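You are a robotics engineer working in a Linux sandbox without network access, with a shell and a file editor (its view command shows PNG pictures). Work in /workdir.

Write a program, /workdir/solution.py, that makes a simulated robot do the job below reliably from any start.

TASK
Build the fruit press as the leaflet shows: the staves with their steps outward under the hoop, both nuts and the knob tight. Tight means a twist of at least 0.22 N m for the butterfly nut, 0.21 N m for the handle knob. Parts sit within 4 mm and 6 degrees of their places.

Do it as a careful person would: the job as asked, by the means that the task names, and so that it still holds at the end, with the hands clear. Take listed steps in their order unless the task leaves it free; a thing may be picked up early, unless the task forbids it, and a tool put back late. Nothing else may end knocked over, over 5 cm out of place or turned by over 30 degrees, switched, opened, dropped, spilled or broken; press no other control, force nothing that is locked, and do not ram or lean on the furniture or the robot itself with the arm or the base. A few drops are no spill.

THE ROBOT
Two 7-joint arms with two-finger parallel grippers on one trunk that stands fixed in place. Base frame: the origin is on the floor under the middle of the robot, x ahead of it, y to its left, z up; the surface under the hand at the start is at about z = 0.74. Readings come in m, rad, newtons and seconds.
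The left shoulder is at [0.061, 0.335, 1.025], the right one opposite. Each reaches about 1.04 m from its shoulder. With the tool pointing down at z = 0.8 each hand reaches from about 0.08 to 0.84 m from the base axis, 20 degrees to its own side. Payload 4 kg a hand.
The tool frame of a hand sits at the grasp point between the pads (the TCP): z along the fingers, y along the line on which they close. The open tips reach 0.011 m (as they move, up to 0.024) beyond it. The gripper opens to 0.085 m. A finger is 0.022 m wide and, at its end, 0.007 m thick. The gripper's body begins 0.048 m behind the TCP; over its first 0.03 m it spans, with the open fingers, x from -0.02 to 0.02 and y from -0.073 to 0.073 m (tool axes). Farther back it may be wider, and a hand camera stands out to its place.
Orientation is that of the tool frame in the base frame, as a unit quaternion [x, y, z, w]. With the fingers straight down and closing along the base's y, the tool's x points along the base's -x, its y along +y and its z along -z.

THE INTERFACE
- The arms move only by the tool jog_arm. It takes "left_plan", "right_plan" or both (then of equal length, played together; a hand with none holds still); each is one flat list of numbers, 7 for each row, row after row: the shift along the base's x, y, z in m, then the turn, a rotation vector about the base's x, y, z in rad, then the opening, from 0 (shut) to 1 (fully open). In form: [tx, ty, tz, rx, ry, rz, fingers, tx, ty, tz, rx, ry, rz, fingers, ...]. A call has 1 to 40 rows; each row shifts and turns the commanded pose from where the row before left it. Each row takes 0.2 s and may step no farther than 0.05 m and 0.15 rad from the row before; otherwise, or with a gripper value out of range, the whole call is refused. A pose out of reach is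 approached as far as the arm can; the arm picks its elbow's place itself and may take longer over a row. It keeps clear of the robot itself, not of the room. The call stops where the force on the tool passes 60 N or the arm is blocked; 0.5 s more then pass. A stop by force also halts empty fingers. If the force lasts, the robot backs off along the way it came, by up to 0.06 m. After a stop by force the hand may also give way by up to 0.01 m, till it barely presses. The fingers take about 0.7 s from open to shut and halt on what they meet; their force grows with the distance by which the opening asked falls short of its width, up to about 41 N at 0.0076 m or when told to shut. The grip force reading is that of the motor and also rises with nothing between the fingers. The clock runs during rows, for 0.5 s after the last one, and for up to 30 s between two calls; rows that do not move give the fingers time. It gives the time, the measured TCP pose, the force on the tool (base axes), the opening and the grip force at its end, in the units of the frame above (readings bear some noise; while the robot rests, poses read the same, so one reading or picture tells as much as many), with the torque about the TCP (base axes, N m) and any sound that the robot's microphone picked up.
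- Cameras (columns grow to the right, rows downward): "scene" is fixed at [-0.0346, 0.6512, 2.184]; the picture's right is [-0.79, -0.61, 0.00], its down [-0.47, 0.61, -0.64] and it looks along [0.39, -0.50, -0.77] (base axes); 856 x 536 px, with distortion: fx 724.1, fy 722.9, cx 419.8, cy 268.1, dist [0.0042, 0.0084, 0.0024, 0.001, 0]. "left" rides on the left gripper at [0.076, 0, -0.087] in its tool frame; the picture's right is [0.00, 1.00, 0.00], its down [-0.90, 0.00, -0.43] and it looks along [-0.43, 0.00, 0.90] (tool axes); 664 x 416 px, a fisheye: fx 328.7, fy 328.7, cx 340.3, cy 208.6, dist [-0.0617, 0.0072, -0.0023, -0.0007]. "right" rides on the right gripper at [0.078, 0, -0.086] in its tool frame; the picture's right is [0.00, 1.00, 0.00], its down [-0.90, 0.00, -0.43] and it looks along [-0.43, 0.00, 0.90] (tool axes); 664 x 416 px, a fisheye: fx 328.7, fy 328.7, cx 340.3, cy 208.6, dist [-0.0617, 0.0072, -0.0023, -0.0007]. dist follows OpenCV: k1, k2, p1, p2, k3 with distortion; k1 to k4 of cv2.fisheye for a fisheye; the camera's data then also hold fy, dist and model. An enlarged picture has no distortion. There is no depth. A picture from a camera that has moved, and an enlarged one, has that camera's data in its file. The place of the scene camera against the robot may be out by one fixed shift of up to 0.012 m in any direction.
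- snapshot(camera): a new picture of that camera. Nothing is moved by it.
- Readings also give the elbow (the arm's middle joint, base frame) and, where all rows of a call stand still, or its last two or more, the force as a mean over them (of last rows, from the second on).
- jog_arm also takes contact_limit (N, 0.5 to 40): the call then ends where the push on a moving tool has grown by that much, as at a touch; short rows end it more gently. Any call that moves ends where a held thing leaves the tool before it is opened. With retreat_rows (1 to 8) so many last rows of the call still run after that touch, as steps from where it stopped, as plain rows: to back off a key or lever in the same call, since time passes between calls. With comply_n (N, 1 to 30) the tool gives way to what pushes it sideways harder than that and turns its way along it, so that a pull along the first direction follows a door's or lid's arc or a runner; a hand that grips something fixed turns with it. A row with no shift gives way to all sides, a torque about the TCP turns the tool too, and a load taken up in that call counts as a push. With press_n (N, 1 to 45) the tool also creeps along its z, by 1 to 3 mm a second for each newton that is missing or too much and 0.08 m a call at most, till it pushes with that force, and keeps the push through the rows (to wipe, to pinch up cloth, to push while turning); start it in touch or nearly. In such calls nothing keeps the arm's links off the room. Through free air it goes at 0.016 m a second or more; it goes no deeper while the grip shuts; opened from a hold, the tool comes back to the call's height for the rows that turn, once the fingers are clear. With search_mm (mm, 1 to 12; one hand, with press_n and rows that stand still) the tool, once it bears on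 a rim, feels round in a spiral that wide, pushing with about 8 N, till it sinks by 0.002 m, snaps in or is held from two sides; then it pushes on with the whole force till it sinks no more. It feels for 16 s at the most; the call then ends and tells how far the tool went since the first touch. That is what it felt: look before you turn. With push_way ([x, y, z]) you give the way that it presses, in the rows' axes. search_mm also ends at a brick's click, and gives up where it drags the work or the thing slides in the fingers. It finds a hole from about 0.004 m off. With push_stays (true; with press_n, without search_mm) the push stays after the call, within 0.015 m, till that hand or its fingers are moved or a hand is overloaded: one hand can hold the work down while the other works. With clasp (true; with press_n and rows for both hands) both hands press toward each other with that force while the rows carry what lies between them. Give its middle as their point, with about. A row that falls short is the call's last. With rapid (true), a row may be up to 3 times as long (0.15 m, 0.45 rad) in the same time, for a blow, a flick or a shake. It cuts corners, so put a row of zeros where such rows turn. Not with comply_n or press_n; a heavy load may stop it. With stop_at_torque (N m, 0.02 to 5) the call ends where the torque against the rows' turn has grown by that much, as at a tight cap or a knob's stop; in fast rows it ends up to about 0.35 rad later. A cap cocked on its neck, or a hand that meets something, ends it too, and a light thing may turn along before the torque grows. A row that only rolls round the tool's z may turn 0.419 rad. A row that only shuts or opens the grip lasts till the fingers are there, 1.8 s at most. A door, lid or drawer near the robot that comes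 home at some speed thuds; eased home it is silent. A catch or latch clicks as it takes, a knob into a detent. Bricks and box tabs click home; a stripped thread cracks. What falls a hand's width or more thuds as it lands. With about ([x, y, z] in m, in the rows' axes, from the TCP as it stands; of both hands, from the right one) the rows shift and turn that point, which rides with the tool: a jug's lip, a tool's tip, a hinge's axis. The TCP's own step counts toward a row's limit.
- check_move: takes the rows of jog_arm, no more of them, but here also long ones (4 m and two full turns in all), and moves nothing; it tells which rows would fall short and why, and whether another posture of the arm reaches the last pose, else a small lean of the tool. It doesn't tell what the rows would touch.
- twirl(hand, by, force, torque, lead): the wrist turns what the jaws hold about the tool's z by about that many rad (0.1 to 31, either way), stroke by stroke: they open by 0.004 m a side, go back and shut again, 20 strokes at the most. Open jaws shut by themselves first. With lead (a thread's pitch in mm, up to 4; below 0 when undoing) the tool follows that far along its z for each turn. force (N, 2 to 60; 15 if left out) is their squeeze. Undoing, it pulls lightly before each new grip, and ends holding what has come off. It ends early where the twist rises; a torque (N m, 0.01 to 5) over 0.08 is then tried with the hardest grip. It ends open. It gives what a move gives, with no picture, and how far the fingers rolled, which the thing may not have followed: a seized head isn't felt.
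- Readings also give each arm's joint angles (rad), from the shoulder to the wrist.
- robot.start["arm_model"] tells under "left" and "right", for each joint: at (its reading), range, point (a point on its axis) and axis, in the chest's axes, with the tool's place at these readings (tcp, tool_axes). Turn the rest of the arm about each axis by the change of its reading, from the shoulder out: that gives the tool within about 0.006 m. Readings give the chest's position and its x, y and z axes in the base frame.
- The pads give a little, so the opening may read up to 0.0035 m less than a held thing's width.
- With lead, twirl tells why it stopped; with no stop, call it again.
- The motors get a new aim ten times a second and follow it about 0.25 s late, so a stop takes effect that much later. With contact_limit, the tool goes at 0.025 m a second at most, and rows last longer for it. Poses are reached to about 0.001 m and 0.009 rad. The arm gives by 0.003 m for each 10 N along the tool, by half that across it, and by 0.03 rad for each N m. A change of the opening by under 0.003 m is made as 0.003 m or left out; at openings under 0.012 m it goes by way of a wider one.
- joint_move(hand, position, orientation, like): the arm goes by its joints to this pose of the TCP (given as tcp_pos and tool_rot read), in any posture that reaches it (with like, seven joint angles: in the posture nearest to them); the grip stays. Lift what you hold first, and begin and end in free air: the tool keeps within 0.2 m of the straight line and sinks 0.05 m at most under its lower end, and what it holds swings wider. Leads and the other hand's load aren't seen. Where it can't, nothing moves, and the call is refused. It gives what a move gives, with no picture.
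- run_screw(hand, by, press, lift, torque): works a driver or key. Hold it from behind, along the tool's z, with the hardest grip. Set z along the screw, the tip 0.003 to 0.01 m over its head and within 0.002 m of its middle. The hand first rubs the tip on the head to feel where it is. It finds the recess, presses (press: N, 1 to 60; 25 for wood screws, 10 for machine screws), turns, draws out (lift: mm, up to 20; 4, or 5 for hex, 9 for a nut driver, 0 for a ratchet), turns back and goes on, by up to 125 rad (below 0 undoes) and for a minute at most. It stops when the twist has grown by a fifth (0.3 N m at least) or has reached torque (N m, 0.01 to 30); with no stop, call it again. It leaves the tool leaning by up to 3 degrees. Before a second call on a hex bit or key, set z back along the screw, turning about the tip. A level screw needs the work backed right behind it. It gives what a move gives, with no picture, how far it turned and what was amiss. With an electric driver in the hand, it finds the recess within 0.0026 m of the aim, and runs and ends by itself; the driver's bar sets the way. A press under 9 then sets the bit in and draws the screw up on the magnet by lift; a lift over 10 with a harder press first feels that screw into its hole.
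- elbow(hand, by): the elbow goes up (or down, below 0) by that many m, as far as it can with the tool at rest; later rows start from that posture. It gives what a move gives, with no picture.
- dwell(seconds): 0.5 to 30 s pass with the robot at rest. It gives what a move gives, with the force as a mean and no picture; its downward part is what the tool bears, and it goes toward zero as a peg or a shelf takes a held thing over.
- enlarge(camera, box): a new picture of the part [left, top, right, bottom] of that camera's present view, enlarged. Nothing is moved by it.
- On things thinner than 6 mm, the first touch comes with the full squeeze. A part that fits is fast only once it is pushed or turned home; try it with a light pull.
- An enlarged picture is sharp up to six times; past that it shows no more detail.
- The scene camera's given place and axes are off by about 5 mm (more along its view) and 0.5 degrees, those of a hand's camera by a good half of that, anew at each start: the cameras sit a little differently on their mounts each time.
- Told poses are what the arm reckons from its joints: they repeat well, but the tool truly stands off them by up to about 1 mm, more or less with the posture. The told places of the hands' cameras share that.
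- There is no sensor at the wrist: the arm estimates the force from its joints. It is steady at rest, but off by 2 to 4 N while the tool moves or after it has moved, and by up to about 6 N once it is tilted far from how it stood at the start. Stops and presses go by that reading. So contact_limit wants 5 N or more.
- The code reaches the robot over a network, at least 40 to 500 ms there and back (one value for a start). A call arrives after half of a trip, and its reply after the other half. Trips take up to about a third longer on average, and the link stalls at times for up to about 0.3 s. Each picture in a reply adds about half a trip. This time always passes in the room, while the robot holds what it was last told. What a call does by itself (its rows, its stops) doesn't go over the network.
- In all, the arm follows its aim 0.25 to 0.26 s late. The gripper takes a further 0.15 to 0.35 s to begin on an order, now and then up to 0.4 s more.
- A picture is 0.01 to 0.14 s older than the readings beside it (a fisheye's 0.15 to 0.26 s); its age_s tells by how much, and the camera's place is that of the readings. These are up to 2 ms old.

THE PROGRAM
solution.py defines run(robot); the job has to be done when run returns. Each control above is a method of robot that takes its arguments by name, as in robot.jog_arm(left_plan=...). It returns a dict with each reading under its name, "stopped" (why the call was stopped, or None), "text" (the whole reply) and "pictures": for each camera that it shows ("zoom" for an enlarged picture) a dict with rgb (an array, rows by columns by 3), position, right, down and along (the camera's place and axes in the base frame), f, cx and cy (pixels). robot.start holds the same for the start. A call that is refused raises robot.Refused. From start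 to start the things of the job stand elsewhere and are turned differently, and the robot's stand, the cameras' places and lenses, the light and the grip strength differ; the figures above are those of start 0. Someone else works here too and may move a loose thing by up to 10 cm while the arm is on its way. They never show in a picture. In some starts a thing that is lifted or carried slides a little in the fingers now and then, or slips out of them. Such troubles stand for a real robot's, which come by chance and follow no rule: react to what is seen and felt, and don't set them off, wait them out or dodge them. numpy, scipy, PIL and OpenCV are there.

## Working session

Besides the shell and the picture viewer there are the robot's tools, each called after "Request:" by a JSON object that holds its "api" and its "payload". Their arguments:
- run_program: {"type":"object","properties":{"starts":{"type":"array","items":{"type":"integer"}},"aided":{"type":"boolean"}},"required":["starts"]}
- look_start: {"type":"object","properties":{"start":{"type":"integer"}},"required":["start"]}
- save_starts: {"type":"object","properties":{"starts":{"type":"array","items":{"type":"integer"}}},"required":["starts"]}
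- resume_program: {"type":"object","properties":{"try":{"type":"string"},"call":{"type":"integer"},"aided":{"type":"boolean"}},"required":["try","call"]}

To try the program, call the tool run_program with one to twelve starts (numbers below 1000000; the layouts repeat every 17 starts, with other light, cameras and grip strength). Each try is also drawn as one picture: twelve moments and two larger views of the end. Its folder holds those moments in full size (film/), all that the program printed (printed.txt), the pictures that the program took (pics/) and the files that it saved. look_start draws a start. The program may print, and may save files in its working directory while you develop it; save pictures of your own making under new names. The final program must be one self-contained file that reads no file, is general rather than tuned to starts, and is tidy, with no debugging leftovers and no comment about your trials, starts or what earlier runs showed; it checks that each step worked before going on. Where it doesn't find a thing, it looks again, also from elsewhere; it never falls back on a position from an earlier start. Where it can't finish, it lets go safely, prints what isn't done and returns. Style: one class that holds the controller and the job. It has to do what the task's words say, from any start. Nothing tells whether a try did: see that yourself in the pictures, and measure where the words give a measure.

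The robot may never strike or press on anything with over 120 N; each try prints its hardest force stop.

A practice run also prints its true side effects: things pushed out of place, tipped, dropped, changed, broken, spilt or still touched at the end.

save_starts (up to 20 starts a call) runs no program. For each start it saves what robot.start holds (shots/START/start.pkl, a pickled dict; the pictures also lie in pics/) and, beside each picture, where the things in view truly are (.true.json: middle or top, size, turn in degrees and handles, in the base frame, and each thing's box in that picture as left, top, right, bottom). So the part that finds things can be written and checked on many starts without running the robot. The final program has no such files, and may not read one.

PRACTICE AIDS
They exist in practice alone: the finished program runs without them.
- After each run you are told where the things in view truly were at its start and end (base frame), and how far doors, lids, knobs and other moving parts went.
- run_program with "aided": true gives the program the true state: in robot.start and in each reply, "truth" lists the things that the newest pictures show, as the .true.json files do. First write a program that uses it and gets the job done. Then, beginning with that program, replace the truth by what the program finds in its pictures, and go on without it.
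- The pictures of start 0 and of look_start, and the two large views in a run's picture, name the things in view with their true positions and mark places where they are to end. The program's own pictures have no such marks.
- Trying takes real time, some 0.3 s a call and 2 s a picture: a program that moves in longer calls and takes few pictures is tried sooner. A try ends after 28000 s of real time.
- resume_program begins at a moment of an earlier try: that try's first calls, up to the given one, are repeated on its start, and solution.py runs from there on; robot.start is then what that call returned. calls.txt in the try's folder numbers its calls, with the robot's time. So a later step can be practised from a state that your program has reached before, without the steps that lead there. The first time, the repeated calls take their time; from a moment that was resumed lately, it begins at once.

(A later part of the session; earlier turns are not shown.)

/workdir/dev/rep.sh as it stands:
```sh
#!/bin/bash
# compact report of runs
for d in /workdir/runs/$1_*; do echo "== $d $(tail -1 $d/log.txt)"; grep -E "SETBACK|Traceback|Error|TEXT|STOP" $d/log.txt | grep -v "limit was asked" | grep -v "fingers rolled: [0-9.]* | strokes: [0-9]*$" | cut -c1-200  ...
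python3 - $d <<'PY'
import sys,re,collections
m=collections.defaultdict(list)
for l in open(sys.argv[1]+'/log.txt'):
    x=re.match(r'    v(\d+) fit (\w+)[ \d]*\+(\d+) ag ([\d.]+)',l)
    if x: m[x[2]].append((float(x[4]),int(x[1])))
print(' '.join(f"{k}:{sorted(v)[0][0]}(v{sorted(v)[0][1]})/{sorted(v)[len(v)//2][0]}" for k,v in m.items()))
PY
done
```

```bash
cd /workdir; dev/rep.sh 040 14
```

```text
== /workdir/runs/040_start52 real 2761 {'jog_arm': 1057.6, 'enlarge': 208.2, 'snapshot': 15.0, 'twirl': 1435.1}
#337 t881 twirl r n0 {'by': 3.1, 'force': 15, 'torque': 0.45, 'lead': 1.25} [0.6291, -0.0707, 0.9318] F [-1.1, 1.5, -1.3] w 0.026 q 0.3 0.9 -0.2 0.9 0.2 1.4 0.7 el 1.3 STOP t at the wrist rose to the 
      TEXT fingers rolled: 1.449 | strokes: 2 | stopped: the twist at the wrist rose to the torque asked for
#342 t900 twirl r n0 {'by': 3.1, 'force': 15, 'torque': 0.45, 'lead': 1.25} [0.6292, -0.0717, 0.9308] F [0.3, -0.1, -1.1] w 0.0253 q 0.3 0.9 -0.2 0.9 0.2 1.4 0.6 el 1.3 STOP t at the wrist rose to the
      TEXT fingers rolled: 0.384 | strokes: 2 | stopped: the twist at the wrist rose to the torque asked for
#400 t1171 twirl r n0 {'by': 3.1, 'force': 15, 'torque': 0.45, 'lead': 1.25} [0.4332, -0.0661, 0.933] F [0.4, 0.9, -0.9] w 0.0255 q 0.4 0.5 -0.4 1.6 0.2 1.1 0.5 el 1.4 STOP t at the wrist rose to the 
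      TEXT fingers rolled: 1.449 | strokes: 2 | stopped: the twist at the wrist rose to the torque asked for
#405 t1190 twirl r n0 {'by': 3.1, 'force': 15, 'torque': 0.45, 'lead': 1.25} [0.4331, -0.0658, 0.9316] F [-0.5, 0.9, -1.7] w 0.0248 q 0.4 0.5 -0.3 1.6 0.2 1.0 0.4 el 1.4 STOP t at the wrist rose to th
      TEXT fingers rolled: 0.367 | strokes: 2 | stopped: the twist at the wrist rose to the torque asked for
#465 t1464 twirl r n0 {'by': 3.1, 'force': 15, 'torque': 0.45, 'lead': 1.25} [0.5308, -0.0672, 0.9667] F [0.3, 0.6, -0.5] w 0.0445 q 0.3 0.6 -0.4 1.3 0.3 1.3 0.9 el 1.36 STOP t at the wrist rose to th
      TEXT fingers rolled: 0.017 | strokes: 2 | stopped: the twist at the wrist rose to the torque asked for
#470 t1483 twirl r n0 {'by': 3.1, 'force': 15, 'torque': 0.45, 'lead': 1.25} [0.5304, -0.0691, 0.9662] F [-0.9, 0.3, -1.1] w 0.0447 q 0.4 0.6 -0.3 1.3 0.2 1.3 0.4 el 1.37 STOP t at the wrist rose to t
      TEXT fingers rolled: 0.367 | strokes: 2 | stopped: the twist at the wrist rose to the torque asked for
s1.6 s1.2 s1.5 s1.6 s0.4 s1.9 s0.7 s1.9 s1.5 s1.8 h0.9 b0.3 n7.9 n8.2 h1.3 k8.7 
handle:0.78(v120)/0.84 basin:0.53(v90)/0.71 rack:0.8(v39)/0.91 stave:0.29(v23)/0.72 hoop:0.4(v78)/0.74 beam:0.73(v82)/0.85 nut:0.53(v98)/0.86 knob:0.87(v121)/0.93
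== /workdir/runs/040_start56 real 2696 {'jog_arm': 1072.1, 'joint_move': 20.2, 'enlarge': 172.6, 'snapshot': 50.6, 'twirl': 1330.2}
      TEXT 
      TEXT 
      TEXT 
      TEXT 
      TEXT 
      TEXT 
      TEXT 
      TEXT 
      TEXT 
      TEXT 
      TEXT 
      TEXT 
      TEXT 
      TEXT 
s0.1 s1.5 s1.0 s0.9 s1.5 s1.1 s0.4 s1.0 s1.2 s-0.2 h0.5 b-0.9 n6.9 n6.4 h0.2 k7.3 
rack:0.85(v52)/0.91 stave:0.24(v20)/0.71 basin:0.49(v131)/0.7 hoop:0.76(v86)/0.92 beam:0.81(v89)/0.87 nut:0.0(v95)/0.77 handle:0.62(v153)/0.81 knob:0.69(v162)/0.93
== /workdir/runs/040_start63 real 2779 {'jog_arm': 979.8, 'enlarge': 203.4, 'snapshot': 14.4, 'twirl': 1536.3}
#322 t818 twirl l n0 {'by': 3.1, 'force': 15, 'torque': 0.45, 'lead': 1.25} [0.451, -0.0055, 0.9307] F [0.7, -0.4, 0.2] w 0.0259 q 0.7 0.6 -0.0 1.4 0.0 1.1 -0.7 el 1.38 STOP t at the wrist rose to the
      TEXT fingers rolled: 1.449 | strokes: 2 | stopped: the twist at the wrist rose to the torque asked for
#327 t836 twirl l n0 {'by': 3.1, 'force': 15, 'torque': 0.45, 'lead': 1.25} [0.4516, -0.0055, 0.9315] F [0.9, -0.7, -0.5] w 0.0248 q 0.7 0.6 -0.1 1.4 0.0 1.1 -0.5 el 1.38 STOP t at the wrist rose to t
      TEXT fingers rolled: 0.367 | strokes: 2 | stopped: the twist at the wrist rose to the torque asked for
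#371 t1105 twirl r n0 {'by': 3.1, 'force': 15, 'torque': 0.45, 'lead': 1.25} [0.6475, -0.0119, 0.9324] F [-0.9, -0.6, 1.0] w 0.0248 q 0.4 1.0 -0.2 0.6 0.1 1.5 0.7 el 1.25 STOP t at the wrist rose to t
      TEXT fingers rolled: 1.03 | strokes: 2 | stopped: the twist at the wrist rose to the torque asked for
#376 t1124 twirl r n0 {'by': 3.1, 'force': 15, 'torque': 0.45, 'lead': 1.25} [0.6477, -0.0122, 0.932] F [1.3, -0.6, 0.7] w 0.0248 q 0.5 1.0 -0.2 0.6 0.1 1.5 0.6 el 1.25 STOP t at the wrist rose to the
      TEXT fingers rolled: 0.367 | strokes: 2 | stopped: the twist at the wrist rose to the torque asked for
#381 t1143 twirl r n0 {'by': 3.1, 'force': 15, 'torque': 0.45, 'lead': 1.25} [0.6474, -0.0123, 0.9321] F [-0.6, -0.6, 0.0] w 0.0248 q 0.5 1.0 -0.1 0.6 0.1 1.5 0.5 el 1.25 STOP t at the wrist rose to t
      TEXT fingers rolled: 0.384 | strokes: 2 | stopped: the twist at the wrist rose to the torque asked for
#386 t1163 twirl r n0 {'by': 3.1, 'force': 15, 'torque': 0.45, 'lead': 1.25} [0.6475, -0.0121, 0.9322] F [-0.4, -1.1, 0.5] w 0.0248 q 0.5 1.0 -0.1 0.6 0.1 1.5 0.4 el 1.25 STOP t at the wrist rose to t
      TEXT fingers rolled: 0.367 | strokes: 2 | stopped: the twist at the wrist rose to the torque asked for
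#449 t1440 twirl r n0 {'by': 3.1, 'force': 15, 'torque': 0.45, 'lead': 1.25} [0.5504, -0.009, 0.967] F [-0.9, 0.2, 0.7] w 0.0446 q 0.4 0.8 -0.3 1.0 0.2 1.4 0.7 el 1.33 STOP t at the wrist rose to the 
      TEXT fingers rolled: 0.367 | strokes: 2 | stopped: the twist at the wrist rose to the torque asked for
s1.6 s1.5 s1.5 s1.1 s-0.8 s1.3 s1.2 s1.7 s1.3 s1.1 h0.1 b-0.9 n6.7 n7.0 h0.5 k8.1 
basin:0.37(v85)/0.71 rack:0.9(v49)/0.94 stave:0.43(v38)/0.72 hoop:0.72(v73)/0.98 beam:0.76(v76)/0.84 nut:0.21(v91)/0.83 handle:0.76(v113)/0.8 knob:0.82(v118)/0.91
== /workdir/runs/040_start64 real 2593 {'jog_arm': 1006.2, 'enlarge': 174.3, 'snapshot': 37.1, 'twirl': 1323.6}
    SETBACK not found: rack 2, stave 6, stave 7, stave 8, stave 9, stave 10
    SETBACK no stave was found
#413 t842 twirl r n0 {'by': 3.1, 'force': 15, 'torque': 0.45, 'lead': 1.25} [0.4574, -0.0341, 0.9309] F [0.2, -1.1, -1.2] w 0.026 q 0.4 0.6 -0.3 1.5 0.2 1.1 0.5 el 1.38 STOP t at the wrist rose to the
      TEXT fingers rolled: 1.449 | strokes: 2 | stopped: the twist at the wrist rose to the torque asked for
#418 t858 twirl r n0 {'by': 3.1, 'force': 15, 'torque': 0.45, 'lead': 1.25} [0.4572, -0.0336, 0.9304] F [0.5, -0.8, 0.0] w 0.0252 q 0.4 0.6 -0.3 1.5 0.2 1.1 0.4 el 1.38 STOP t at the wrist rose to the
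      TEXT fingers rolled: 0.384 | strokes: 2 | stopped: the twist at the wrist rose to the torque asked for
#476 t1108 twirl r n0 {'by': 3.1, 'force': 15, 'torque': 0.45, 'lead': 1.25} [0.653, -0.0299, 0.9298] F [-0.5, -0.5, -0.3] w 0.0264 q 0.4 1.0 -0.2 0.7 0.2 1.5 0.8 el 1.26 STOP t at the wrist rose to t
      TEXT fingers rolled: 1.449 | strokes: 2 | stopped: the twist at the wrist rose to the torque asked for
#481 t1125 twirl r n0 {'by': 3.1, 'force': 15, 'torque': 0.45, 'lead': 1.25} [0.6535, -0.0292, 0.9307] F [0.4, -0.7, 0.2] w 0.0252 q 0.4 1.0 -0.2 0.6 0.1 1.5 0.7 el 1.25 STOP t at the wrist rose to th
      TEXT fingers rolled: 0.384 | strokes: 2 | stopped: the twist at the wrist rose to the torque asked for
#541 t1374 twirl r n0 {'by': 3.1, 'force': 15, 'torque': 0.45, 'lead': 1.25} [0.5551, -0.0308, 0.9672] F [0.0, -0.4, 0.8] w 0.0448 q 0.4 0.7 -0.2 1.1 0.2 1.4 0.3 el 1.34 STOP t at the wrist rose to th
      TEXT fingers rolled: 0.192 | strokes: 2 | stopped: the twist at the wrist rose to the torque asked for
#546 t1391 twirl r n0 {'by': 3.1, 'force': 15, 'torque': 0.45, 'lead': 1.25} [0.5551, -0.0301, 0.9683] F [0.0, -1.2, 0.3] w 0.044 q 0.4 0.7 -0.4 1.1 0.2 1.4 0.8 el 1.34 STOP t at the wrist rose to the
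      TEXT fingers rolled: 0.035 | strokes: 2 | stopped: the twist at the wrist rose to the torque asked for
s0.2 s0.8 s0.8 s0.8 s1.1 s-0.5 s0.1 s-0.2 s0.5 s0.5 h0.7 b-0.7 n7.2 n8.5 h0.2 k7.1 
handle:0.73(v148)/0.83 nut:0.33(v134)/0.86 basin:0.5(v135)/0.76 rack:0.83(v78)/0.88 stave:0.39(v79)/0.7 hoop:0.77(v105)/0.97 beam:0.69(v112)/0.73 knob:0.85(v159)/0.91
== /workdir/runs/040_start65 real 2649 {'jog_arm': 1080.8, 'enlarge': 190.6, 'snapshot': 40.5, 'twirl': 1284.8}
#186 t371 jog_a l n20  [0.5982, 0.2477, 1.0224] F [1.4, -1.3, 0.5] w 0.0 q 0.4 0.6 0.4 1.1 -0.2 1.5 -1.6 el 1.37 STOP in row 5 (left hand): the held thing left the tool; the commanded pose is now the 
    SETBACK the stave 4 left the fingers
    SETBACK the stave 4 had to be slid clear
#391 t930 twirl r n0 {'by': 3.1, 'force': 15, 'torque': 0.45, 'lead': 1.25} [0.4938, -0.1613, 0.9328] F [0.1, 3.7, -0.6] w 0.0255 q 0.2 0.5 -0.3 1.6 0.2 1.1 0.7 el 1.4 STOP t at the wrist rose to the 
      TEXT fingers rolled: 1.449 | strokes: 2 | stopped: the twist at the wrist rose to the torque asked for
#396 t948 twirl r n0 {'by': 3.1, 'force': 15, 'torque': 0.45, 'lead': 1.25} [0.4938, -0.1618, 0.9296] F [-0.1, 1.6, 0.4] w 0.0252 q 0.2 0.5 -0.3 1.6 0.1 1.1 0.6 el 1.39 STOP t at the wrist rose to the
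      TEXT fingers rolled: 0.367 | strokes: 2 | stopped: the twist at the wrist rose to the torque asked for
#452 t1204 twirl r n0 {'by': 3.1, 'force': 15, 'torque': 0.45, 'lead': 1.25} [0.3738, -0.0059, 0.9333] F [0.3, 1.7, 0.1] w 0.0252 q 0.5 0.5 -0.5 1.7 0.2 1.0 0.7 el 1.4 STOP t at the wrist rose to the 
      TEXT fingers rolled: 1.431 | strokes: 2 | stopped: the twist at the wrist rose to the torque asked for
#457 t1222 twirl r n0 {'by': 3.1, 'force': 15, 'torque': 0.45, 'lead': 1.25} [0.3741, -0.0066, 0.9309] F [-1.9, -0.3, -1.9] w 0.0247 q 0.5 0.5 -0.4 1.7 0.2 1.0 0.6 el 1.4 STOP t at the wrist rose to t
      TEXT fingers rolled: 0.384 | strokes: 2 | stopped: the twist at the wrist rose to the torque asked for
#521 t1498 twirl r n0 {'by': 3.1, 'force': 15, 'torque': 0.45, 'lead': 1.25} [0.4343, -0.0844, 0.9671] F [-0.9, 1.1, 1.6] w 0.0447 q 0.6 0.4 0.0 1.6 -0.0 1.1 0.3 el 1.41 STOP t at the wrist rose to th
      TEXT fingers rolled: 0.297 | strokes: 2 | stopped: the twist at the wrist rose to the torque asked for
#526 t1517 twirl r n0 {'by': 3.1, 'force': 15, 'torque': 0.45, 'lead': 1.25} [0.4343, -0.0841, 0.967] F [-0.6, 0.8, -0.4] w 0.0447 q 0.5 0.4 -0.1 1.6 0.1 1.1 0.9 el 1.41 STOP t at the wrist rose to th
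s0.7 s0.5 s1.3 s1.7 s1.5 s0.4 s0.4 s1.1 s3.1 s0.7 h0.5 b-0.5 n6.1 n6.9 h-0.1 k7.6 
rack:0.86(v34)/0.93 stave:0.41(v87)/0.76 basin:0.48(v134)/0.74 hoop:0.9(v97)/0.98 beam:0.79(v102)/0.82 nut:0.58(v118)/0.83 handle:0.81(v139)/0.85 knob:0.87(v142)/0.91
== /workdir/runs/040_start66 real 2540 {'jog_arm': 933.2, 'joint_move': 25.5, 'enlarge': 185.7, 'snapshot': 13.2, 'twirl': 1343.0}
      TEXT 
      TEXT 
      TEXT 
      TEXT 
      TEXT 
      TEXT 
      TEXT 
      TEXT 
      TEXT 
      TEXT 
      TEXT 
      TEXT 
      TEXT 
      TEXT 
s1.1 s0.9 s1.8 s0.9 s1.7 s1.3 s1.0 s1.3 s0.9 s1.6 h0.6 b0.0 n7.9 n7.5 h-0.3 k7.3 
basin:0.54(v103)/0.73 rack:0.88(v39)/0.92 stave:0.32(v18)/0.72 hoop:0.79(v73)/0.91 beam:0.8(v77)/0.83 nut:0.28(v89)/0.8 handle:0.85(v112)/0.87 knob:0.57(v122)/0.94
== /workdir/runs/040_start67 real 2651 {'jog_arm': 992.1, 'enlarge': 187.1, 'snapshot': 34.3, 'twirl': 1390.7}
    SETBACK the beam sits askew in the fingers
#366 t799 twirl r n0 {'by': 3.1, 'force': 15, 'torque': 0.45, 'lead': 1.25} [0.4268, -0.1473, 0.9311] F [0.9, -0.8, 1.7] w 0.026 q 0.2 0.4 -0.3 1.8 0.1 1.0 0.6 el 1.42 STOP t at the wrist rose to the 
      TEXT fingers rolled: 1.449 | strokes: 2 | stopped: the twist at the wrist rose to the torque asked for
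#371 t816 twirl r n0 {'by': 3.1, 'force': 15, 'torque': 0.45, 'lead': 1.25} [0.427, -0.1461, 0.9326] F [-1.8, -0.8, 1.2] w 0.0248 q 0.3 0.4 -0.3 1.8 0.1 1.0 0.5 el 1.42 STOP t at the wrist rose to the
      TEXT fingers rolled: 0.384 | strokes: 2 | stopped: the twist at the wrist rose to the torque asked for
#376 t836 twirl r n0 {'by': 3.1, 'force': 15, 'torque': 0.45, 'lead': 1.25} [0.4268, -0.1463, 0.9335] F [0.4, -1.3, 4.4] w 0.0245 q 0.3 0.4 -0.3 1.8 0.1 1.0 0.4 el 1.42 STOP t at the wrist rose to the
      TEXT fingers rolled: 1.03 | strokes: 2 | stopped: the twist at the wrist rose to the torque asked for
#432 t1080 twirl r n0 {'by': 3.1, 'force': 15, 'torque': 0.45, 'lead': 1.25} [0.4524, 0.0471, 0.9312] F [-0.9, -0.2, 2.4] w 0.026 q 0.5 0.7 -0.4 1.3 0.3 1.2 0.7 el 1.35 STOP t at the wrist rose to the
      TEXT fingers rolled: 1.449 | strokes: 2 | stopped: the twist at the wrist rose to the torque asked for
#437 t1098 twirl r n0 {'by': 3.1, 'force': 15, 'torque': 0.45, 'lead': 1.25} [0.4525, 0.0475, 0.9315] F [0.3, -1.1, 4.4] w 0.0248 q 0.6 0.7 -0.4 1.3 0.2 1.2 0.6 el 1.35 STOP t at the wrist rose to the
      TEXT fingers rolled: 0.384 | strokes: 2 | stopped: the twist at the wrist rose to the torque asked for
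#499 t1361 twirl r n0 {'by': 3.1, 'force': 15, 'torque': 0.45, 'lead': 1.25} [0.44, -0.0468, 0.9664] F [-0.7, -0.5, 2.8] w 0.045 q 0.6 0.5 -0.1 1.5 0.0 1.2 0.5 el 1.4 STOP t at the wrist rose to the t
      TEXT fingers rolled: 0.367 | strokes: 2 | stopped: the twist at the wrist rose to the torque asked for
#504 t1378 twirl r n0 {'by': 3.1, 'force': 15, 'torque': 0.45, 'lead': 1.25} [0.4391, -0.0491, 0.9682] F [-1.0, -1.4, 2.6] w 0.045 q 0.6 0.5 -0.1 1.5 0.0 1.2 0.5 el 1.4 STOP t at the wrist rose to the
s0.6 s0.9 s0.7 s0.8 s0.4 s0.6 s0.9 s0.9 s1.3 s1.9 h0.5 b-0.2 n7.7 n7.7 h0.3 k7.9 
rack:0.87(v39)/0.91 stave:0.36(v20)/0.73 basin:0.47(v107)/0.71 hoop:0.84(v68)/0.95 beam:0.06(v79)/0.8 nut:0.18(v112)/0.48 handle:0.84(v131)/0.88 knob:0.57(v146)/0.91
== /workdir/runs/040_start68 real 2865 {'jog_arm': 1021.4, 'enlarge': 182.7, 'snapshot': 26.4, 'twirl': 1590.4}
    SETBACK the hoop is not where it was
#350 t820 twirl r n0 {'by': 3.1, 'force': 15, 'torque': 0.45, 'lead': 1.25} [0.4198, -0.1242, 0.9339] F [-0.6, 0.0, 1.8] w 0.0256 q 0.5 0.4 -0.0 1.8 0.0 1.0 0.8 el 1.42 STOP t at the wrist rose to the
      TEXT fingers rolled: 1.449 | strokes: 2 | stopped: the twist at the wrist rose to the torque asked for
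#355 t837 twirl r n0 {'by': 3.1, 'force': 15, 'torque': 0.45, 'lead': 1.25} [0.4198, -0.1242, 0.9303] F [0.1, 1.1, 0.0] w 0.0256 q 0.5 0.4 -0.0 1.8 0.0 1.0 0.7 el 1.42 STOP t at the wrist rose to the 
      TEXT fingers rolled: 0.384 | strokes: 2 | stopped: the twist at the wrist rose to the torque asked for
#411 t1090 twirl r n0 {'by': 3.1, 'force': 15, 'torque': 0.45, 'lead': 1.25} [0.6048, -0.0594, 0.9321] F [-1.5, 0.6, -0.4] w 0.026 q 0.3 0.8 -0.3 1.0 0.2 1.3 0.8 el 1.31 STOP t at the wrist rose to th
      TEXT fingers rolled: 1.449 | strokes: 2 | stopped: the twist at the wrist rose to the torque asked for
#416 t1108 twirl r n0 {'by': 3.1, 'force': 15, 'torque': 0.45, 'lead': 1.25} [0.605, -0.059, 0.9318] F [-1.4, 1.7, 0.5] w 0.0252 q 0.4 0.8 -0.2 1.0 0.2 1.3 0.7 el 1.31 STOP t at the wrist rose to the 
      TEXT fingers rolled: 0.384 | strokes: 2 | stopped: the twist at the wrist rose to the torque asked for
#497 t1467 twirl r n0 {'by': 3.1, 'force': 15, 'torque': 0.33, 'lead': 1.25} [0.5127, -0.0912, 0.966] F [0.5, 0.8, 0.4] w 0.0451 q 0.3 0.6 -0.3 1.4 0.2 1.2 0.4 el 1.38 STOP t at the wrist rose to the 
      TEXT fingers rolled: 0.384 | strokes: 2 | stopped: the twist at the wrist rose to the torque asked for
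#507 t1507 twirl r n0 {'by': 3.1, 'force': 15, 'torque': 0.33, 'lead': 1.25} [0.513, -0.0911, 0.9666] F [-1.0, 0.3, 0.7] w 0.0451 q 0.3 0.6 -0.3 1.4 0.2 1.2 0.4 el 1.38 STOP t at the wrist rose to the
      TEXT fingers rolled: 0.367 | strokes: 2 | stopped: the twist at the wrist rose to the torque asked for
s0.7 s1.0 s0.7 s0.3 s0.7 s0.8 s1.6 s1.3 s0.9 s0.6 h1.0 b-1.1 n6.2 n5.5 h-0.2 k7.5 
hoop:0.02(v15)/0.95 basin:0.5(v124)/0.74 rack:0.86(v69)/0.93 stave:0.39(v78)/0.75 beam:0.8(v95)/0.87 nut:0.21(v106)/0.77 handle:0.79(v129)/0.83 knob:0.85(v132)/0.94
== /workdir/runs/040_start69 real 2588 {'jog_arm': 946.6, 'joint_move': 21.1, 'enlarge': 176.0, 'snapshot': 12.2, 'twirl': 1394.2}
      TEXT 
      TEXT 
      TEXT 
      TEXT 
      TEXT 
      TEXT 
      TEXT 
      TEXT 
      TEXT 
      TEXT 
      TEXT 
      TEXT 
      TEXT 
      TEXT 
s1.1 s0.4 s2.1 s1.4 s3.3 s2.1 s1.5 s0.1 s1.8 s1.0 h0.2 b-0.5 n8.0 n7.1 h0.7 k7.4 
handle:0.74(v116)/0.82 basin:0.45(v97)/0.68 rack:0.8(v39)/0.9 stave:0.35(v65)/0.69 hoop:0.79(v74)/0.93 beam:0.8(v82)/0.82 nut:0.28(v109)/0.79 knob:0.88(v119)/0.94
== /workdir/runs/040_start70 real 2642 {'jog_arm': 943.4, 'enlarge': 169.2, 'snapshot': 11.2, 'twirl': 1470.4}
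#322 t748 twirl r n0 {'by': 3.1, 'force': 15, 'torque': 0.45, 'lead': 1.25} [0.6502, -0.0699, 0.9324] F [-0.9, -1.5, -1.5] w 0.0255 q 0.3 0.9 -0.2 0.8 0.2 1.4 0.8 el 1.28 STOP t at the wrist rose to t
      TEXT fingers rolled: 1.449 | strokes: 2 | stopped: the twist at the wrist rose to the torque asked for
#327 t765 twirl r n0 {'by': 3.1, 'force': 15, 'torque': 0.45, 'lead': 1.25} [0.6501, -0.0698, 0.9313] F [-0.5, -1.2, -0.4] w 0.0252 q 0.3 0.9 -0.2 0.8 0.2 1.4 0.7 el 1.28 STOP t at the wrist rose to t
      TEXT fingers rolled: 0.384 | strokes: 2 | stopped: the twist at the wrist rose to the torque asked for
#387 t1025 twirl l n0 {'by': 3.1, 'force': 15, 'torque': 0.45, 'lead': 1.25} [0.4595, -0.0216, 0.9328] F [-0.1, 0.8, -1.3] w 0.0255 q 0.7 0.6 -0.0 1.4 0.0 1.2 -0.7 el 1.37 STOP t at the wrist rose to 
      TEXT fingers rolled: 1.449 | strokes: 2 | stopped: the twist at the wrist rose to the torque asked for
#392 t1041 twirl l n0 {'by': 3.1, 'force': 15, 'torque': 0.45, 'lead': 1.25} [0.4603, -0.0214, 0.9311] F [-0.3, 0.5, -1.2] w 0.0241 q 0.7 0.6 -0.0 1.4 0.0 1.2 -0.6 el 1.37 STOP t at the wrist rose to 
      TEXT fingers rolled: 0.192 | strokes: 2 | stopped: the twist at the wrist rose to the torque asked for
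#456 t1306 twirl r n0 {'by': 3.1, 'force': 15, 'torque': 0.45, 'lead': 1.25} [0.5553, -0.0449, 0.9669] F [0.2, -1.0, -1.3] w 0.0441 q 0.4 0.7 -0.3 1.1 0.2 1.3 0.6 el 1.34 STOP t at the wrist rose to t
      TEXT fingers rolled: 0.192 | strokes: 2 | stopped: the twist at the wrist rose to the torque asked for
#461 t1321 twirl r n0 {'by': 3.1, 'force': 15, 'torque': 0.45, 'lead': 1.25} [0.5554, -0.0448, 0.9673] F [0.9, -3.2, 1.5] w 0.0441 q 0.4 0.7 -0.3 1.1 0.2 1.4 0.6 el 1.34 STOP t at the wrist rose to th
      TEXT fingers rolled: 0.035 | strokes: 2 | stopped: the twist at the wrist rose to the torque asked for
s1.0 s0.9 s1.6 s1.0 s0.9 s1.9 s1.6 s1.6 s1.5 s0.2 h1.1 b-0.5 n7.4 n7.2 h0.5 k6.9 
basin:0.45(v104)/0.7 rack:0.85(v29)/0.93 stave:0.34(v33)/0.72 hoop:0.83(v73)/0.95 beam:0.68(v76)/0.75 nut:0.32(v100)/0.78 handle:0.68(v114)/0.76 knob:0.74(v126)/0.93
== /workdir/runs/040_start71 real 2579 {'jog_arm': 1000.2, 'enlarge': 184.6, 'snapshot': 12.4, 'twirl': 1341.7}
#339 t791 twirl r n0 {'by': 3.1, 'force': 15, 'torque': 0.45, 'lead': 1.25} [0.5159, -0.1985, 0.9323] F [0.3, 0.9, 1.2] w 0.0256 q 0.1 0.5 -0.3 1.6 0.1 1.1 0.6 el 1.39 STOP t at the wrist rose to the 
      TEXT fingers rolled: 1.431 | strokes: 2 | stopped: the twist at the wrist rose to the torque asked for
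#344 t809 twirl r n0 {'by': 3.1, 'force': 15, 'torque': 0.45, 'lead': 1.25} [0.516, -0.1985, 0.9304] F [-0.6, 0.1, 1.0] w 0.0252 q 0.1 0.5 -0.2 1.6 0.1 1.1 0.5 el 1.39 STOP t at the wrist rose to the 
      TEXT fingers rolled: 0.367 | strokes: 2 | stopped: the twist at the wrist rose to the torque asked for
#408 t1100 twirl r n0 {'by': 12.566370614359172, 'force': 15, 'torque': 0.45, 'lead': 1.25} [0.473, -0.0074, 0.9371] F [-0.4, -0.9, 0.4] w 0.0568 q 0.6 0.6 -0.1 1.4 0.1 1.2 -0.3 el 1.37 STOP t at the 
      TEXT fingers rolled: 9.774 | strokes: 6 | stopped: the twist at the wrist rose to the torque asked for
#413 t1119 twirl r n0 {'by': 3.1, 'force': 15, 'torque': 0.45, 'lead': 1.25} [0.473, -0.0076, 0.9313] F [-1.8, 0.8, 1.2] w 0.0248 q 0.4 0.6 -0.4 1.4 0.2 1.2 0.6 el 1.36 STOP t at the wrist rose to the
      TEXT fingers rolled: 0.384 | strokes: 2 | stopped: the twist at the wrist rose to the torque asked for
#475 t1390 twirl r n0 {'by': 3.1, 'force': 15, 'torque': 0.45, 'lead': 1.25} [0.4946, -0.1037, 0.9676] F [0.2, 0.4, -0.3] w 0.0449 q 0.4 0.5 -0.1 1.5 0.1 1.2 0.7 el 1.4 STOP t at the wrist rose to the
      TEXT fingers rolled: 0.192 | strokes: 2 | stopped: the twist at the wrist rose to the torque asked for
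#480 t1407 twirl r n0 {'by': 3.1, 'force': 15, 'torque': 0.45, 'lead': 1.25} [0.4952, -0.1025, 0.9678] F [-0.3, 0.9, 3.6] w 0.0436 q 0.4 0.5 -0.1 1.5 0.1 1.2 0.6 el 1.4 STOP t at the wrist rose to the
      TEXT fingers rolled: 0.017 | strokes: 2 | stopped: the twist at the wrist rose to the torque asked for
s0.0 s1.5 s1.4 s1.0 s1.3 s1.5 s0.7 s1.2 s1.1 s-0.1 h0.9 b-0.3 n6.8 n6.7 h-0.4 k7.3 
nut:0.21(v114)/0.68 basin:0.47(v133)/0.7 rack:0.75(v29)/0.88 stave:0.38(v33)/0.69 hoop:0.63(v79)/0.89 beam:0.72(v82)/0.82 handle:0.77(v122)/0.8 knob:0.81(v133)/0.91
== /workdir/runs/040_start72 real 2997 {'jog_arm': 1016.4, 'enlarge': 194.6, 'snapshot': 23.7, 'twirl': 1707.5}
    SETBACK the stave 6 left the fingers
#214 t377 jog_a l n1  [0.5642, 0.2667, 0.871] F [1.7, -1.6, -1.1] w 0.0 q -0.4 0.8 -0.9 1.5 0.7 1.1 0.9 el 1.31 STOP in row 1 (left hand): the held thing left the tool; the commanded pose is now the 
#355 t797 twirl r n0 {'by': 3.1, 'force': 15, 'torque': 0.45, 'lead': 1.25} [0.4064, 0.0743, 0.933] F [-0.5, -0.4, 0.0] w 0.0255 q 0.6 0.7 -0.4 1.4 0.3 1.2 0.6 el 1.36 STOP t at the wrist rose to the 
      TEXT fingers rolled: 1.449 | strokes: 2 | stopped: the twist at the wrist rose to the torque asked for
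#360 t814 twirl r n0 {'by': 3.1, 'force': 15, 'torque': 0.45, 'lead': 1.25} [0.4063, 0.0751, 0.9313] F [0.5, -0.8, 0.1] w 0.0251 q 0.7 0.7 -0.4 1.4 0.2 1.2 0.5 el 1.36 STOP t at the wrist rose to the 
      TEXT fingers rolled: 0.367 | strokes: 2 | stopped: the twist at the wrist rose to the torque asked for
#403 t1056 twirl l n0 {'by': 3.1, 'force': 15, 'torque': 0.45, 'lead': 1.25} [0.5995, 0.0438, 0.9335] F [1.1, -2.9, 0.0] w 0.0243 q 0.5 0.8 0.1 1.0 -0.1 1.4 -0.8 el 1.31 STOP t at the wrist rose to th
      TEXT fingers rolled: 1.03 | strokes: 2 | stopped: the twist at the wrist rose to the torque asked for
#408 t1074 twirl l n0 {'by': 3.1, 'force': 15, 'torque': 0.45, 'lead': 1.25} [0.5996, 0.0441, 0.9304] F [0.3, -3.3, -0.1] w 0.0255 q 0.5 0.8 0.1 1.0 -0.1 1.3 -0.7 el 1.31 STOP t at the wrist rose to t
      TEXT fingers rolled: 0.367 | strokes: 2 | stopped: the twist at the wrist rose to the torque asked for
#494 t1460 twirl l n0 {'by': 3.1, 'force': 15, 'torque': 0.33, 'lead': 1.25} [0.5028, 0.0599, 0.9666] F [1.5, -3.8, -0.8] w 0.0441 q 0.6 0.6 0.1 1.4 -0.0 1.2 -0.9 el 1.38 STOP t at the wrist rose to t
      TEXT fingers rolled: 0.035 | strokes: 2 | stopped: the twist at the wrist rose to the torque asked for
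#499 t1477 twirl l n0 {'by': 3.1, 'force': 15, 'torque': 0.33, 'lead': 1.25} [0.5016, 0.0592, 0.967] F [1.1, -2.9, -0.9] w 0.0441 q 0.6 0.6 0.1 1.4 -0.0 1.2 -0.9 el 1.38 STOP t at the wrist rose to th
      TEXT fingers rolled: 0.017 | strokes: 2 | stopped: the twist at the wrist rose to the torque asked for
s1.1 s1.0 s1.7 s1.6 s1.3 s1.1 s1.4 s1.7 s2.4 s2.1 h0.9 b-0.2 n5.4 n6.3 h-0.2 k8.2 
basin:0.43(v134)/0.71 rack:0.88(v19)/0.93 stave:0.38(v23)/0.71 hoop:0.48(v87)/0.96 beam:0.73(v90)/0.82 nut:0.17(v117)/0.46 handle:0.69(v124)/0.83 knob:0.53(v136)/0.91
```

```bash
cd /workdir; echo ---56; grep -n -B7 -A3 "SETBACK" runs/040_start56/log.txt | grep -v "TEXT $" | cut -c1-230 | head -60; echo ---64; grep -E "SURVEY|SETBACK|FIT|SEARCH|ANYHOW" runs/040_start64/log.txt | cut -c1-420; echo ---67;  grep -n -B14 -A3 "SETBACK" runs/040_start67/log.txt | cut -c1-200
```

```text
---56
95-#73 t128 jog_a l n10  [0.5086, 0.0105, 0.8859] F [0.6, -0.4, 1.4] w 0.0065 q 0.4 0.8 -0.3 1.3 0.2 1.1 -0.7 el 1.33 
96-    v21 fit basin+1 ag 0.93 n 1223 d [ 0.1  0.3 -0.3 -0.5 -0.9  1.3]
97-    v21 fit stave 10+0 ag 0.52 n 168 d [ 0.1 -0.1  0.   3.8  1.7 -1.4]
98-    v21 fit stave 10+0 ag 0.51 n 168 d [-0.  -0.1 -0.1  4.   4.6 -1.4]
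99-    align [-0.2 -1.2  8.9 -6.3 -0.   9. ]
100-#75 t129 jog_a l n2  [0.51, 0.009, 0.8851] F [0.6, -0.6, 12.9] w 0.0065 q 0.4 0.8 -0.3 1.3 0.2 1.1 -0.7 el 1.33 
101-#76 t130 jog_a l n2  [0.5118, 0.0093, 0.8839] F [5.1, -0.4, 21.6] w 0.0065 q 0.4 0.8 -0.3 1.3 0.2 1.1 -0.7 el 1.33 
102:    SETBACK the left hand fell short
103-#77 t131 jog_a l n1  [0.5118, 0.0096, 0.8839] F [5.3, -0.4, 21.5] w 0.0065 q 0.4 0.8 -0.3 1.3 0.2 1.1 -0.7 el 1.33 
104-#78 t136 jog_a l n23  [0.6046, 0.102, 1.0152] F [-0.3, -2.0, 0.3] w 0.0065 q 0.4 0.7 0.0 0.9 -0.0 1.5 -1.9 el 1.34 
105-#79 t137 jog_a l n2  [0.6097, 0.099, 1.0296] F [0.5, -0.1, 0.5] w 0.0065 q 0.4 0.7 0.0 0.8 -0.0 1.6 -2.0 el 1.34 
--
457-#323 t550 jog_a r n2  [0.5396, 0.0637, 0.9929] F [-1.4, 1.5, 0.4] w 0.0437 q 0.6 0.9 -0.3 0.6 0.2 1.7 -0.8 el 1.28 
458-#324 t554 jog_a r n15  [0.4087, -0.3214, 0.9906] F [-1.2, 1.3, 1.7] w 0.0555 q -0.1 0.2 -0.1 1.9 0.0 1.1 -0.8 el 1.44 
459-    v93 fit nut 2+0 ag 0.88 n 320 d [ 0.3 -1.  -0.1  0.1  0.  53.1]
460-#326 t556 jog_a r n7  [0.4081, -0.3222, 0.8713] F [-1.8, 0.9, 1.9] w 0.0555 q -0.1 0.4 -0.1 2.1 0.1 0.7 -0.8 el 1.42 
461-    v94 fit nut 2+0 ag 0.90 n 353 d [-0.  -0.2  0.   0.1  0.   2.7]
462-#328 t558 jog_a r n6  [0.4087, -0.3222, 0.8069] F [-1.6, 1.3, 1.8] w 0.0555 q -0.1 0.5 -0.1 2.2 0.1 0.5 -0.8 el 1.39 
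463-    v95 fit nut 2+0 ag 0.00 n 350 d [-0.  0.  0.  0.  0.  0.]
464:    SETBACK the nut 2 is not where it was
465-#330 t559 jog_a l n1  [0.4199, 0.4798, 1.0798] F [-0.6, 0.4, -0.7] w 0.0179 q -0.3 0.2 0.1 1.5 -0.0 1.4 -1.1 el 1.44 
466-#331 t560 jog_a r n1  [0.4088, -0.3222, 0.8069] F [-1.6, 1.3, 1.6] w 0.0555 q -0.1 0.5 -0.1 2.2 0.1 0.5 -0.8 el 1.39 
467-#332 t564 jog_a r n17  [0.4204, -0.4807, 1.0806] F [0.0, 1.2, -0.1] w 0.0555 q -0.3 0.2 0.1 1.5 -0.0 1.4 -1.1 el 1.44 
--
706-#488 t1165 jog_a r n8  [0.5145, -0.2252, 0.865] F [-0.7, 0.2, 1.9] w 0.0441 q 0.1 0.6 -0.2 1.7 0.2 0.9 1.2 el 1.37 
707-    v139 fit handle+0 ag 0.83 n 577 d [-0.1 -0.2 -0.6  0.  -0.   0.3]
708-#490 t1167 jog_a r n6  [0.5147, -0.2255, 0.8002] F [-1.6, 2.0, 1.9] w 0.0441 q 0.1 0.7 -0.2 1.8 0.2 0.7 1.2 el 1.35 
709-    v140 fit handle+0 ag 0.86 n 575 d [ 0.   0.1 -0.6  0.   0.1  0.1]
710-#492 t1169 jog_a r n3 {'contact_limit': 12} [0.5147, -0.2265, 0.7659] F [-0.5, 1.1, 1.7] w 0.0441 q 0.1 0.8 -0.2 1.8 0.2 0.6 1.2 el 1.33 
711-#493 t1171 jog_a r n1  [0.515, -0.2265, 0.7653] F [-0.9, 0.6, 1.8] w 0.0258 q 0.1 0.8 -0.2 1.8 0.2 0.6 1.2 el 1.33 
712-#494 t1172 jog_a r n2  [0.5154, -0.2263, 0.7835] F [-0.2, 1.0, -0.1] w 0.0 q 0.1 0.7 -0.2 1.8 0.2 0.7 1.2 el 1.34 STOP in row 2 (right hand): the held thing left the tool; the commanded pose is now the
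713:    SETBACK the handle left the fingers
714-#495 t1173 jog_a l n1  [0.4205, 0.4798, 1.0801] F [-0.2, -0.2, 0.4] w 0.0551 q -0.0 0.2 0.5 1.5 -0.1 1.4 -1.1 el 1.44 
715-#496 t1174 jog_a r n1  [0.5153, -0.2263, 0.7834] F [-0.2, 0.9, 0.0] w 0.0 q 0.1 0.7 -0.2 1.8 0.2 0.7 1.2 el 1.34 
716-#497 t1182 jog_a r n34  [0.419, -0.4803, 1.0801] F [-1.3, 1.6, 0.1] w 0.0 q -0.1 0.2 0.4 1.6 -0.1 1.4 -1.1 el 1.44 
---64
SURVEY edge 0.424 {'leaflet': [0.84, 0.065, 0.129], 'basin': [0.654, 0.016, 0.133], 'beam': [0.781, -0.318, 1.82], 'rack 1': [0.67, 0.286, 1.275], 'rack 2': None, 'hoop': [0.524, 0.302, 0.346], 'handle': [0.478, -0.103, 1.168], 'nut 1': [0.485, 0.034, 2.088], 'nut 2': [0.664, -0.194, 0.418], 'knob': [0.658, -0.438, 0.049]}
    SETBACK not found: rack 2, stave 6, stave 7, stave 8, stave 9, stave 10
SURVEY edge 0.424 {'leaflet': [0.84, 0.065, 0.129], 'basin': [0.654, 0.016, 0.136], 'beam': [0.78, -0.318, 1.82], 'rack 1': [0.669, 0.286, 1.282], 'rack 2': [0.763, 0.246, 1.674], 'hoop': [0.524, 0.303, 0.346], 'handle': [0.477, -0.103, 1.175], 'nut 1': [0.485, 0.034, 2.122], 'nut 2': [0.665, -0.193, 0.394], 'knob': [0.658, -0.438, 0.056]}
SURVEY edge 0.424 {'leaflet': [0.84, 0.065, 0.129], 'basin': [0.654, 0.016, 0.134], 'beam': [0.78, -0.318, 1.818], 'rack 1': [0.67, 0.286, 1.276], 'rack 2': None, 'hoop': [0.524, 0.303, 0.346], 'handle': [0.478, -0.103, 1.17], 'nut 1': [0.485, 0.034, 2.12], 'nut 2': [0.665, -0.193, 0.41], 'knob': [0.658, -0.438, 0.052]}
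    FIT stave 1 left 0.31
    FIT stave 2 left 0.4
    FIT stave 3 left 0.41
    FIT stave 4 left 0.51
    FIT stave 5 left 0.62
    SETBACK no stave was found
SURVEY edge 0.424 {'leaflet': [0.84, 0.065, 0.129], 'basin': [0.556, -0.032, 0.027], 'beam': [0.78, -0.318, 1.82], 'rack 1': [0.67, 0.286, 1.273], 'rack 2': [0.751, 0.247, 1.532], 'hoop': [0.524, 0.303, 0.348], 'handle': [0.515, -0.2, 0.007], 'nut 1': [0.483, 0.1, 2.604], 'nut 2': [0.665, -0.194, 0.398], 'knob': [0.658, -0.438, 0.059]}
    FIT stave 6 left 2.22
    FIT stave 7 left 1.95
    FIT stave 8 left 1.76
    FIT stave 9 left 1.75
    FIT stave 10 left 1.73
    FIT hoop left 0.47
    FIT beam right 2.58
    FIT nut 2 right 0.3
    FIT nut 1 right 1.25
    FIT handle right 0.16
    FIT knob right 0.07
---67
342-#233 t404 jog_a r n25  [0.6981, -0.3754, 0.9589] F [1.0, -0.6, 1.6] w 0.0505 q -0.3 0.6 -0.2 1.4 -0.1 0.8 -2.6 el 1.37 
343-    v69 fit beam+0 ag 0.88 n 743 d [-0.4 -0.7  0.2  0.5  0.  -2.6]
344-#235 t406 jog_a r n5  [0.6981, -0.3753, 0.9093] F [-0.2, -0.6, 2.6] w 0.0505 q -0.3 0.7 -0.2 1.5 -0.1 0.6 -2.5 el 1.35 
345-    v70 fit beam+0 ag 0.85 n 770 d [-0.1 -0.2  0.4  0.3 -0.3 -1. ]
346-#237 t408 jog_a r n6  [0.6981, -0.3759, 0.8444] F [0.7, -0.1, 2.3] w 0.0505 q -0.3 0.8 -0.2 1.5 -0.1 0.5 -2.5 el 1.33 
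347-    v71 fit beam+0 ag 0.62 n 796 d [-0.2 -0.2 -0.2  0.3 -0.8 -0.7]
348-#239 t411 jog_a r n3 {'contact_limit': 12} [0.6975, -0.3765, 0.8086] F [-0.5, -2.9, 1.3] w 0.0505 q -0.3 0.8 -0.2 1.6 -0.2 0.4 -2.5 el 1.31 
349-#240 t412 jog_a r n1  [0.6975, -0.3766, 0.809] F [-0.6, -2.6, 2.3] w 0.0319 q -0.3 0.8 -0.2 1.6 -0.2 0.4 -2.5 el 1.31 
350-#241 t413 jog_a r n2  [0.6972, -0.3767, 0.8266] F [-0.4, -2.6, -2.7] w 0.0319 q -0.3 0.8 -0.2 1.6 -0.1 0.4 -2.5 el 1.32 
351-#242 t422 jog_a r n40  [0.4451, -0.0147, 1.0044] F [-0.8, -1.5, -0.6] w 0.0319 q 0.5 0.9 -0.8 0.9 0.7 2.0 0.3 el 1.3 
352-#243 t423 jog_a r n2  [0.4451, -0.0143, 1.0035] F [-1.3, -1.4, -1.3] w 0.0319 q 0.5 0.9 -0.8 0.9 0.7 2.0 0.3 el 1.29 
353-    v72 fit basin+11 ag 0.68 n 571 d [-0.4  0.6 -0.4  0.5 -0.4 -4.4]
354-    v72 fit beam+0 ag 0.17 n 607 d [ 0.1 -0.  -0.  -0.2  0.1 -1. ]
355-    v72 fit beam+0 ag 0.26 n 610 d [-2.6  0.   5.7  0.5 26.1  0.9]
356:    SETBACK the beam sits askew in the fingers
357-#245 t424 jog_a l n1  [0.4204, 0.4792, 1.0805] F [1.2, -0.4, -0.1] w 0.018 q 0.0 0.2 0.6 1.5 -0.1 1.4 -1.1 el 1.44 
358-#246 t425 jog_a r n1  [0.4451, -0.0143, 1.0035] F [-1.2, -1.4, -1.1] w 0.0319 q 0.5 0.9 -0.8 0.9 0.7 2.0 0.3 el 1.29 
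359-#247 t431 jog_a r n28  [0.6107, -0.1412, 1.0295] F [-1.2, -1.5, -3.1] w 0.0319 q 0.2 0.7 -0.2 0.9 0.1 1.6 -2.0 el 1.35 
```

```bash
cd /workdir; sed -n 78,99p runs/040_start56/log.txt | cut -c1-170; cat dev/mont.py; cat dev/off.py; python3 dev/mont.py runs/040_start56/o020.jpg runs/040_start56/o021.jpg runs/040_start67/o071.jpg runs/040_start67/o072.jpg
```

```text
    v17 fit stave 5+0 ag 0.78 n 161 d [ 0.   0.   0.1 -0.1  3.6  2.5]
    v17 fit stave 5+0 ag 0.87 n 159 d [ 0.   0.2  0.8  0.  -0.7 11.8]
    FIT stave 10 left 0.45
#63 t109 jog_a l n5  [0.478, 0.0216, 0.9575] F [-0.6, -0.8, 0.2] w 0.0179 q 0.4 0.6 -0.4 1.4 0.3 1.2 -0.1 el 1.37 
#64 t113 jog_a l n15  [0.5761, 0.4159, 0.9572] F [-0.7, -1.4, 0.9] w 0.0239 q -0.5 0.7 -0.6 1.3 0.4 1.3 1.4 el 1.36 
    v18 fit rack 2+5 ag 0.92 n 245 d [ 0.7 -1.2  0.3 -0.3 -0.2 -0.7]
    v18 fit stave 10+0 ag 0.88 n 116 d [-0.  -0.   0.  -0.2 -0.4  0.4]
    v18 fit stave 10+0 ag 0.39 n 115 d [ 0.   0.1 -0.  -1.1  0.2  0.1]
#66 t115 jog_a l n6  [0.5781, 0.417, 0.8856] F [-0.4, 0.2, 0.3] w 0.0239 q -0.5 0.7 -0.6 1.4 0.4 1.1 1.4 el 1.34 
    v19 fit rack 2+5 ag 0.86 n 224 d [ 0.1 -0.   0.3 -0.4 -0.2  0.1]
#68 t118 jog_a l n3 {'contact_limit': 12} [0.5784, 0.4167, 0.8513] F [-0.7, 0.0, 1.7] w 0.0239 q -0.5 0.8 -0.6 1.5 0.5 1.0 1.3 el 1.33 
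#69 t119 jog_a l n1  [0.5784, 0.4167, 0.8514] F [-0.7, 0.0, 1.8] w 0.0065 q -0.5 0.8 -0.6 1.5 0.5 1.0 1.3 el 1.33 
#70 t120 jog_a l n2  [0.5775, 0.4165, 0.8692] F [-0.3, -1.3, 0.7] w 0.0065 q -0.5 0.8 -0.6 1.5 0.4 1.0 1.4 el 1.33 
#71 t125 jog_a l n21  [0.5083, 0.0096, 1.0393] F [0.7, 0.0, -0.4] w 0.0065 q 0.5 0.6 -0.3 1.0 0.2 1.5 -0.7 el 1.37 
    v20 fit basin+1 ag 0.84 n 1687 d [ 0.4 -0.2 -0.2 -0.2  0.2  0.4]
    v20 fit stave 10+0 ag 0.24 n 167 d [-0.  -0.1  0.   3.7 -0.5 -0.7]
    v20 fit stave 10+0 ag 0.42 n 168 d [ 0.4 -0.   0.2  2.1 36.4 -0.7]
#73 t128 jog_a l n10  [0.5086, 0.0105, 0.8859] F [0.6, -0.4, 1.4] w 0.0065 q 0.4 0.8 -0.3 1.3 0.2 1.1 -0.7 el 1.33 
    v21 fit basin+1 ag 0.93 n 1223 d [ 0.1  0.3 -0.3 -0.5 -0.9  1.3]
    v21 fit stave 10+0 ag 0.52 n 168 d [ 0.1 -0.1  0.   3.8  1.7 -1.4]
    v21 fit stave 10+0 ag 0.51 n 168 d [-0.  -0.1 -0.1  4.   4.6 -1.4]
    align [-0.2 -1.2  8.9 -6.3 -0.   9. ]
import sys,cv2,numpy as np
def mont(files,cols=2,out='/tmp/a.png',scale=1.0,label=True,gain=1.0):
    ims=[cv2.imread(f) if isinstance(f,str) else f for f in files]
    ims=[cv2.resize(i,None,fx=scale,fy=scale,interpolation=cv2.INTER_AREA if scale<1 else cv2.INTER_CUBIC) if scale!=1 else i for i in ims]
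    H=max(i.shape[0] for i in ims); W=max(i.shape[1] for i in ims)
    rows=(len(ims)+cols-1)//cols
    o=np.zeros((rows*H,cols*W,3),np.uint8)
    for k,i in enumerate(ims):
        y,x=(k//cols)*H,(k%cols)*W
        o[y:y+i.shape[0],x:x+i.shape[1]]=np.clip(i*gain,0,255) if gain!=1 else i
        if label and isinstance(files[k],str): cv2.putText(o,'/'.join(files[k].split('/')[-1:])[:-4],(x+4,y+16),0,0.5,(0,255,255),1)
    cv2.imwrite(out,o)
if __name__=='__main__':
    mont(sys.argv[3:],int(sys.argv[1]),scale=float(sys.argv[2]))
import sys,pickle,time,glob
exec(''.join(open(f).read() for f in sorted(glob.glob('/workdir/src/[a-c]_*.py'))))
from mont import mont
from layouts import truth
def pic(path):
    p=pickle.load(open(path+'.pkl','rb')); p['rgb']=cv2.imread(path+'.png')[:,:,::-1]; return p
def view_of(path,mount=NOMINAL_MOUNT):
    p=pic(path); v=make_view(p,mount,p.get('width',FULL_WIDTH)); v.rgb=p['rgb']; return v
def draw(v,sets,scale=1):
    im=cv2.resize(np.ascontiguousarray(v.rgb[:,:,::-1]),None,fx=scale,fy=scale)
    for (b,bl),col in zip(sets,[(0,255,0),(255,255,0),(255,0,255)]*9):
        for u in project(v,visible_edges(v,b,bl)[0]): cv2.circle(im,tuple(np.round(((u+.5)*scale-.5)*16).astype(int)),10,col,-1,cv2.LINE_AA,4)
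    return im
PADS=pads_model()
def calib(d):
    mount=NOMINAL_MOUNT
    for names,lim in((('f',),(.007,.007,.007,.008,.008,.008)),(('f','fa','fb'),(.002,.002,.002,.01,.01,.01))):
        vs=[view_of(d+n,mount) for n in names]
        for v in vs: v.camera=mount
        m,sc=fit_edges(vs,[(PADS,np.eye(4))],lambda v:[],mount,lim); mount=inv(m)@mount
    return mount,sc
def load(run,n):
    """view n of a dev run, with .things {name:(parent,place,where)}"""
    d=sorted(glob.glob(f'/workdir/runs/{run:03d}_*'))[0] if isinstance(run,int) else run
    p=pickle.load(open(f'{d}/v{n:03d}.pkl','rb')); p['rgb']=cv2.imread(f'{d}/v{n:03d}.jpg')[:,:,::-1]
    v=make_view(p,p['mount'],p['width']); v.rgb=p['rgb']; v.things=p['things']; v.hand=p['hand']; v.mount=p['mount']; return v
np.set_printoptions(suppress=True,linewidth=200,precision=2)Traceback (most recent call last):
  File "/workdir/dev/mont.py", line 14, in <module>
    mont(sys.argv[3:],int(sys.argv[1]),scale=float(sys.argv[2]))
                      ~~~^^^^^^^^^^^^^
ValueError: invalid literal for int() with base 10: 'runs/040_start56/o020.jpg'
```

```bash
cd /workdir; python3 dev/mont.py 2 1 runs/040_start56/o020.jpg runs/040_start56/o021.jpg runs/040_start67/o071.jpg runs/040_start67/o072.jpg; python3 -c "import cv2; print(cv2.imread('/tmp/a.png').shape)"
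```

```text
(1328, 1328, 3)
```

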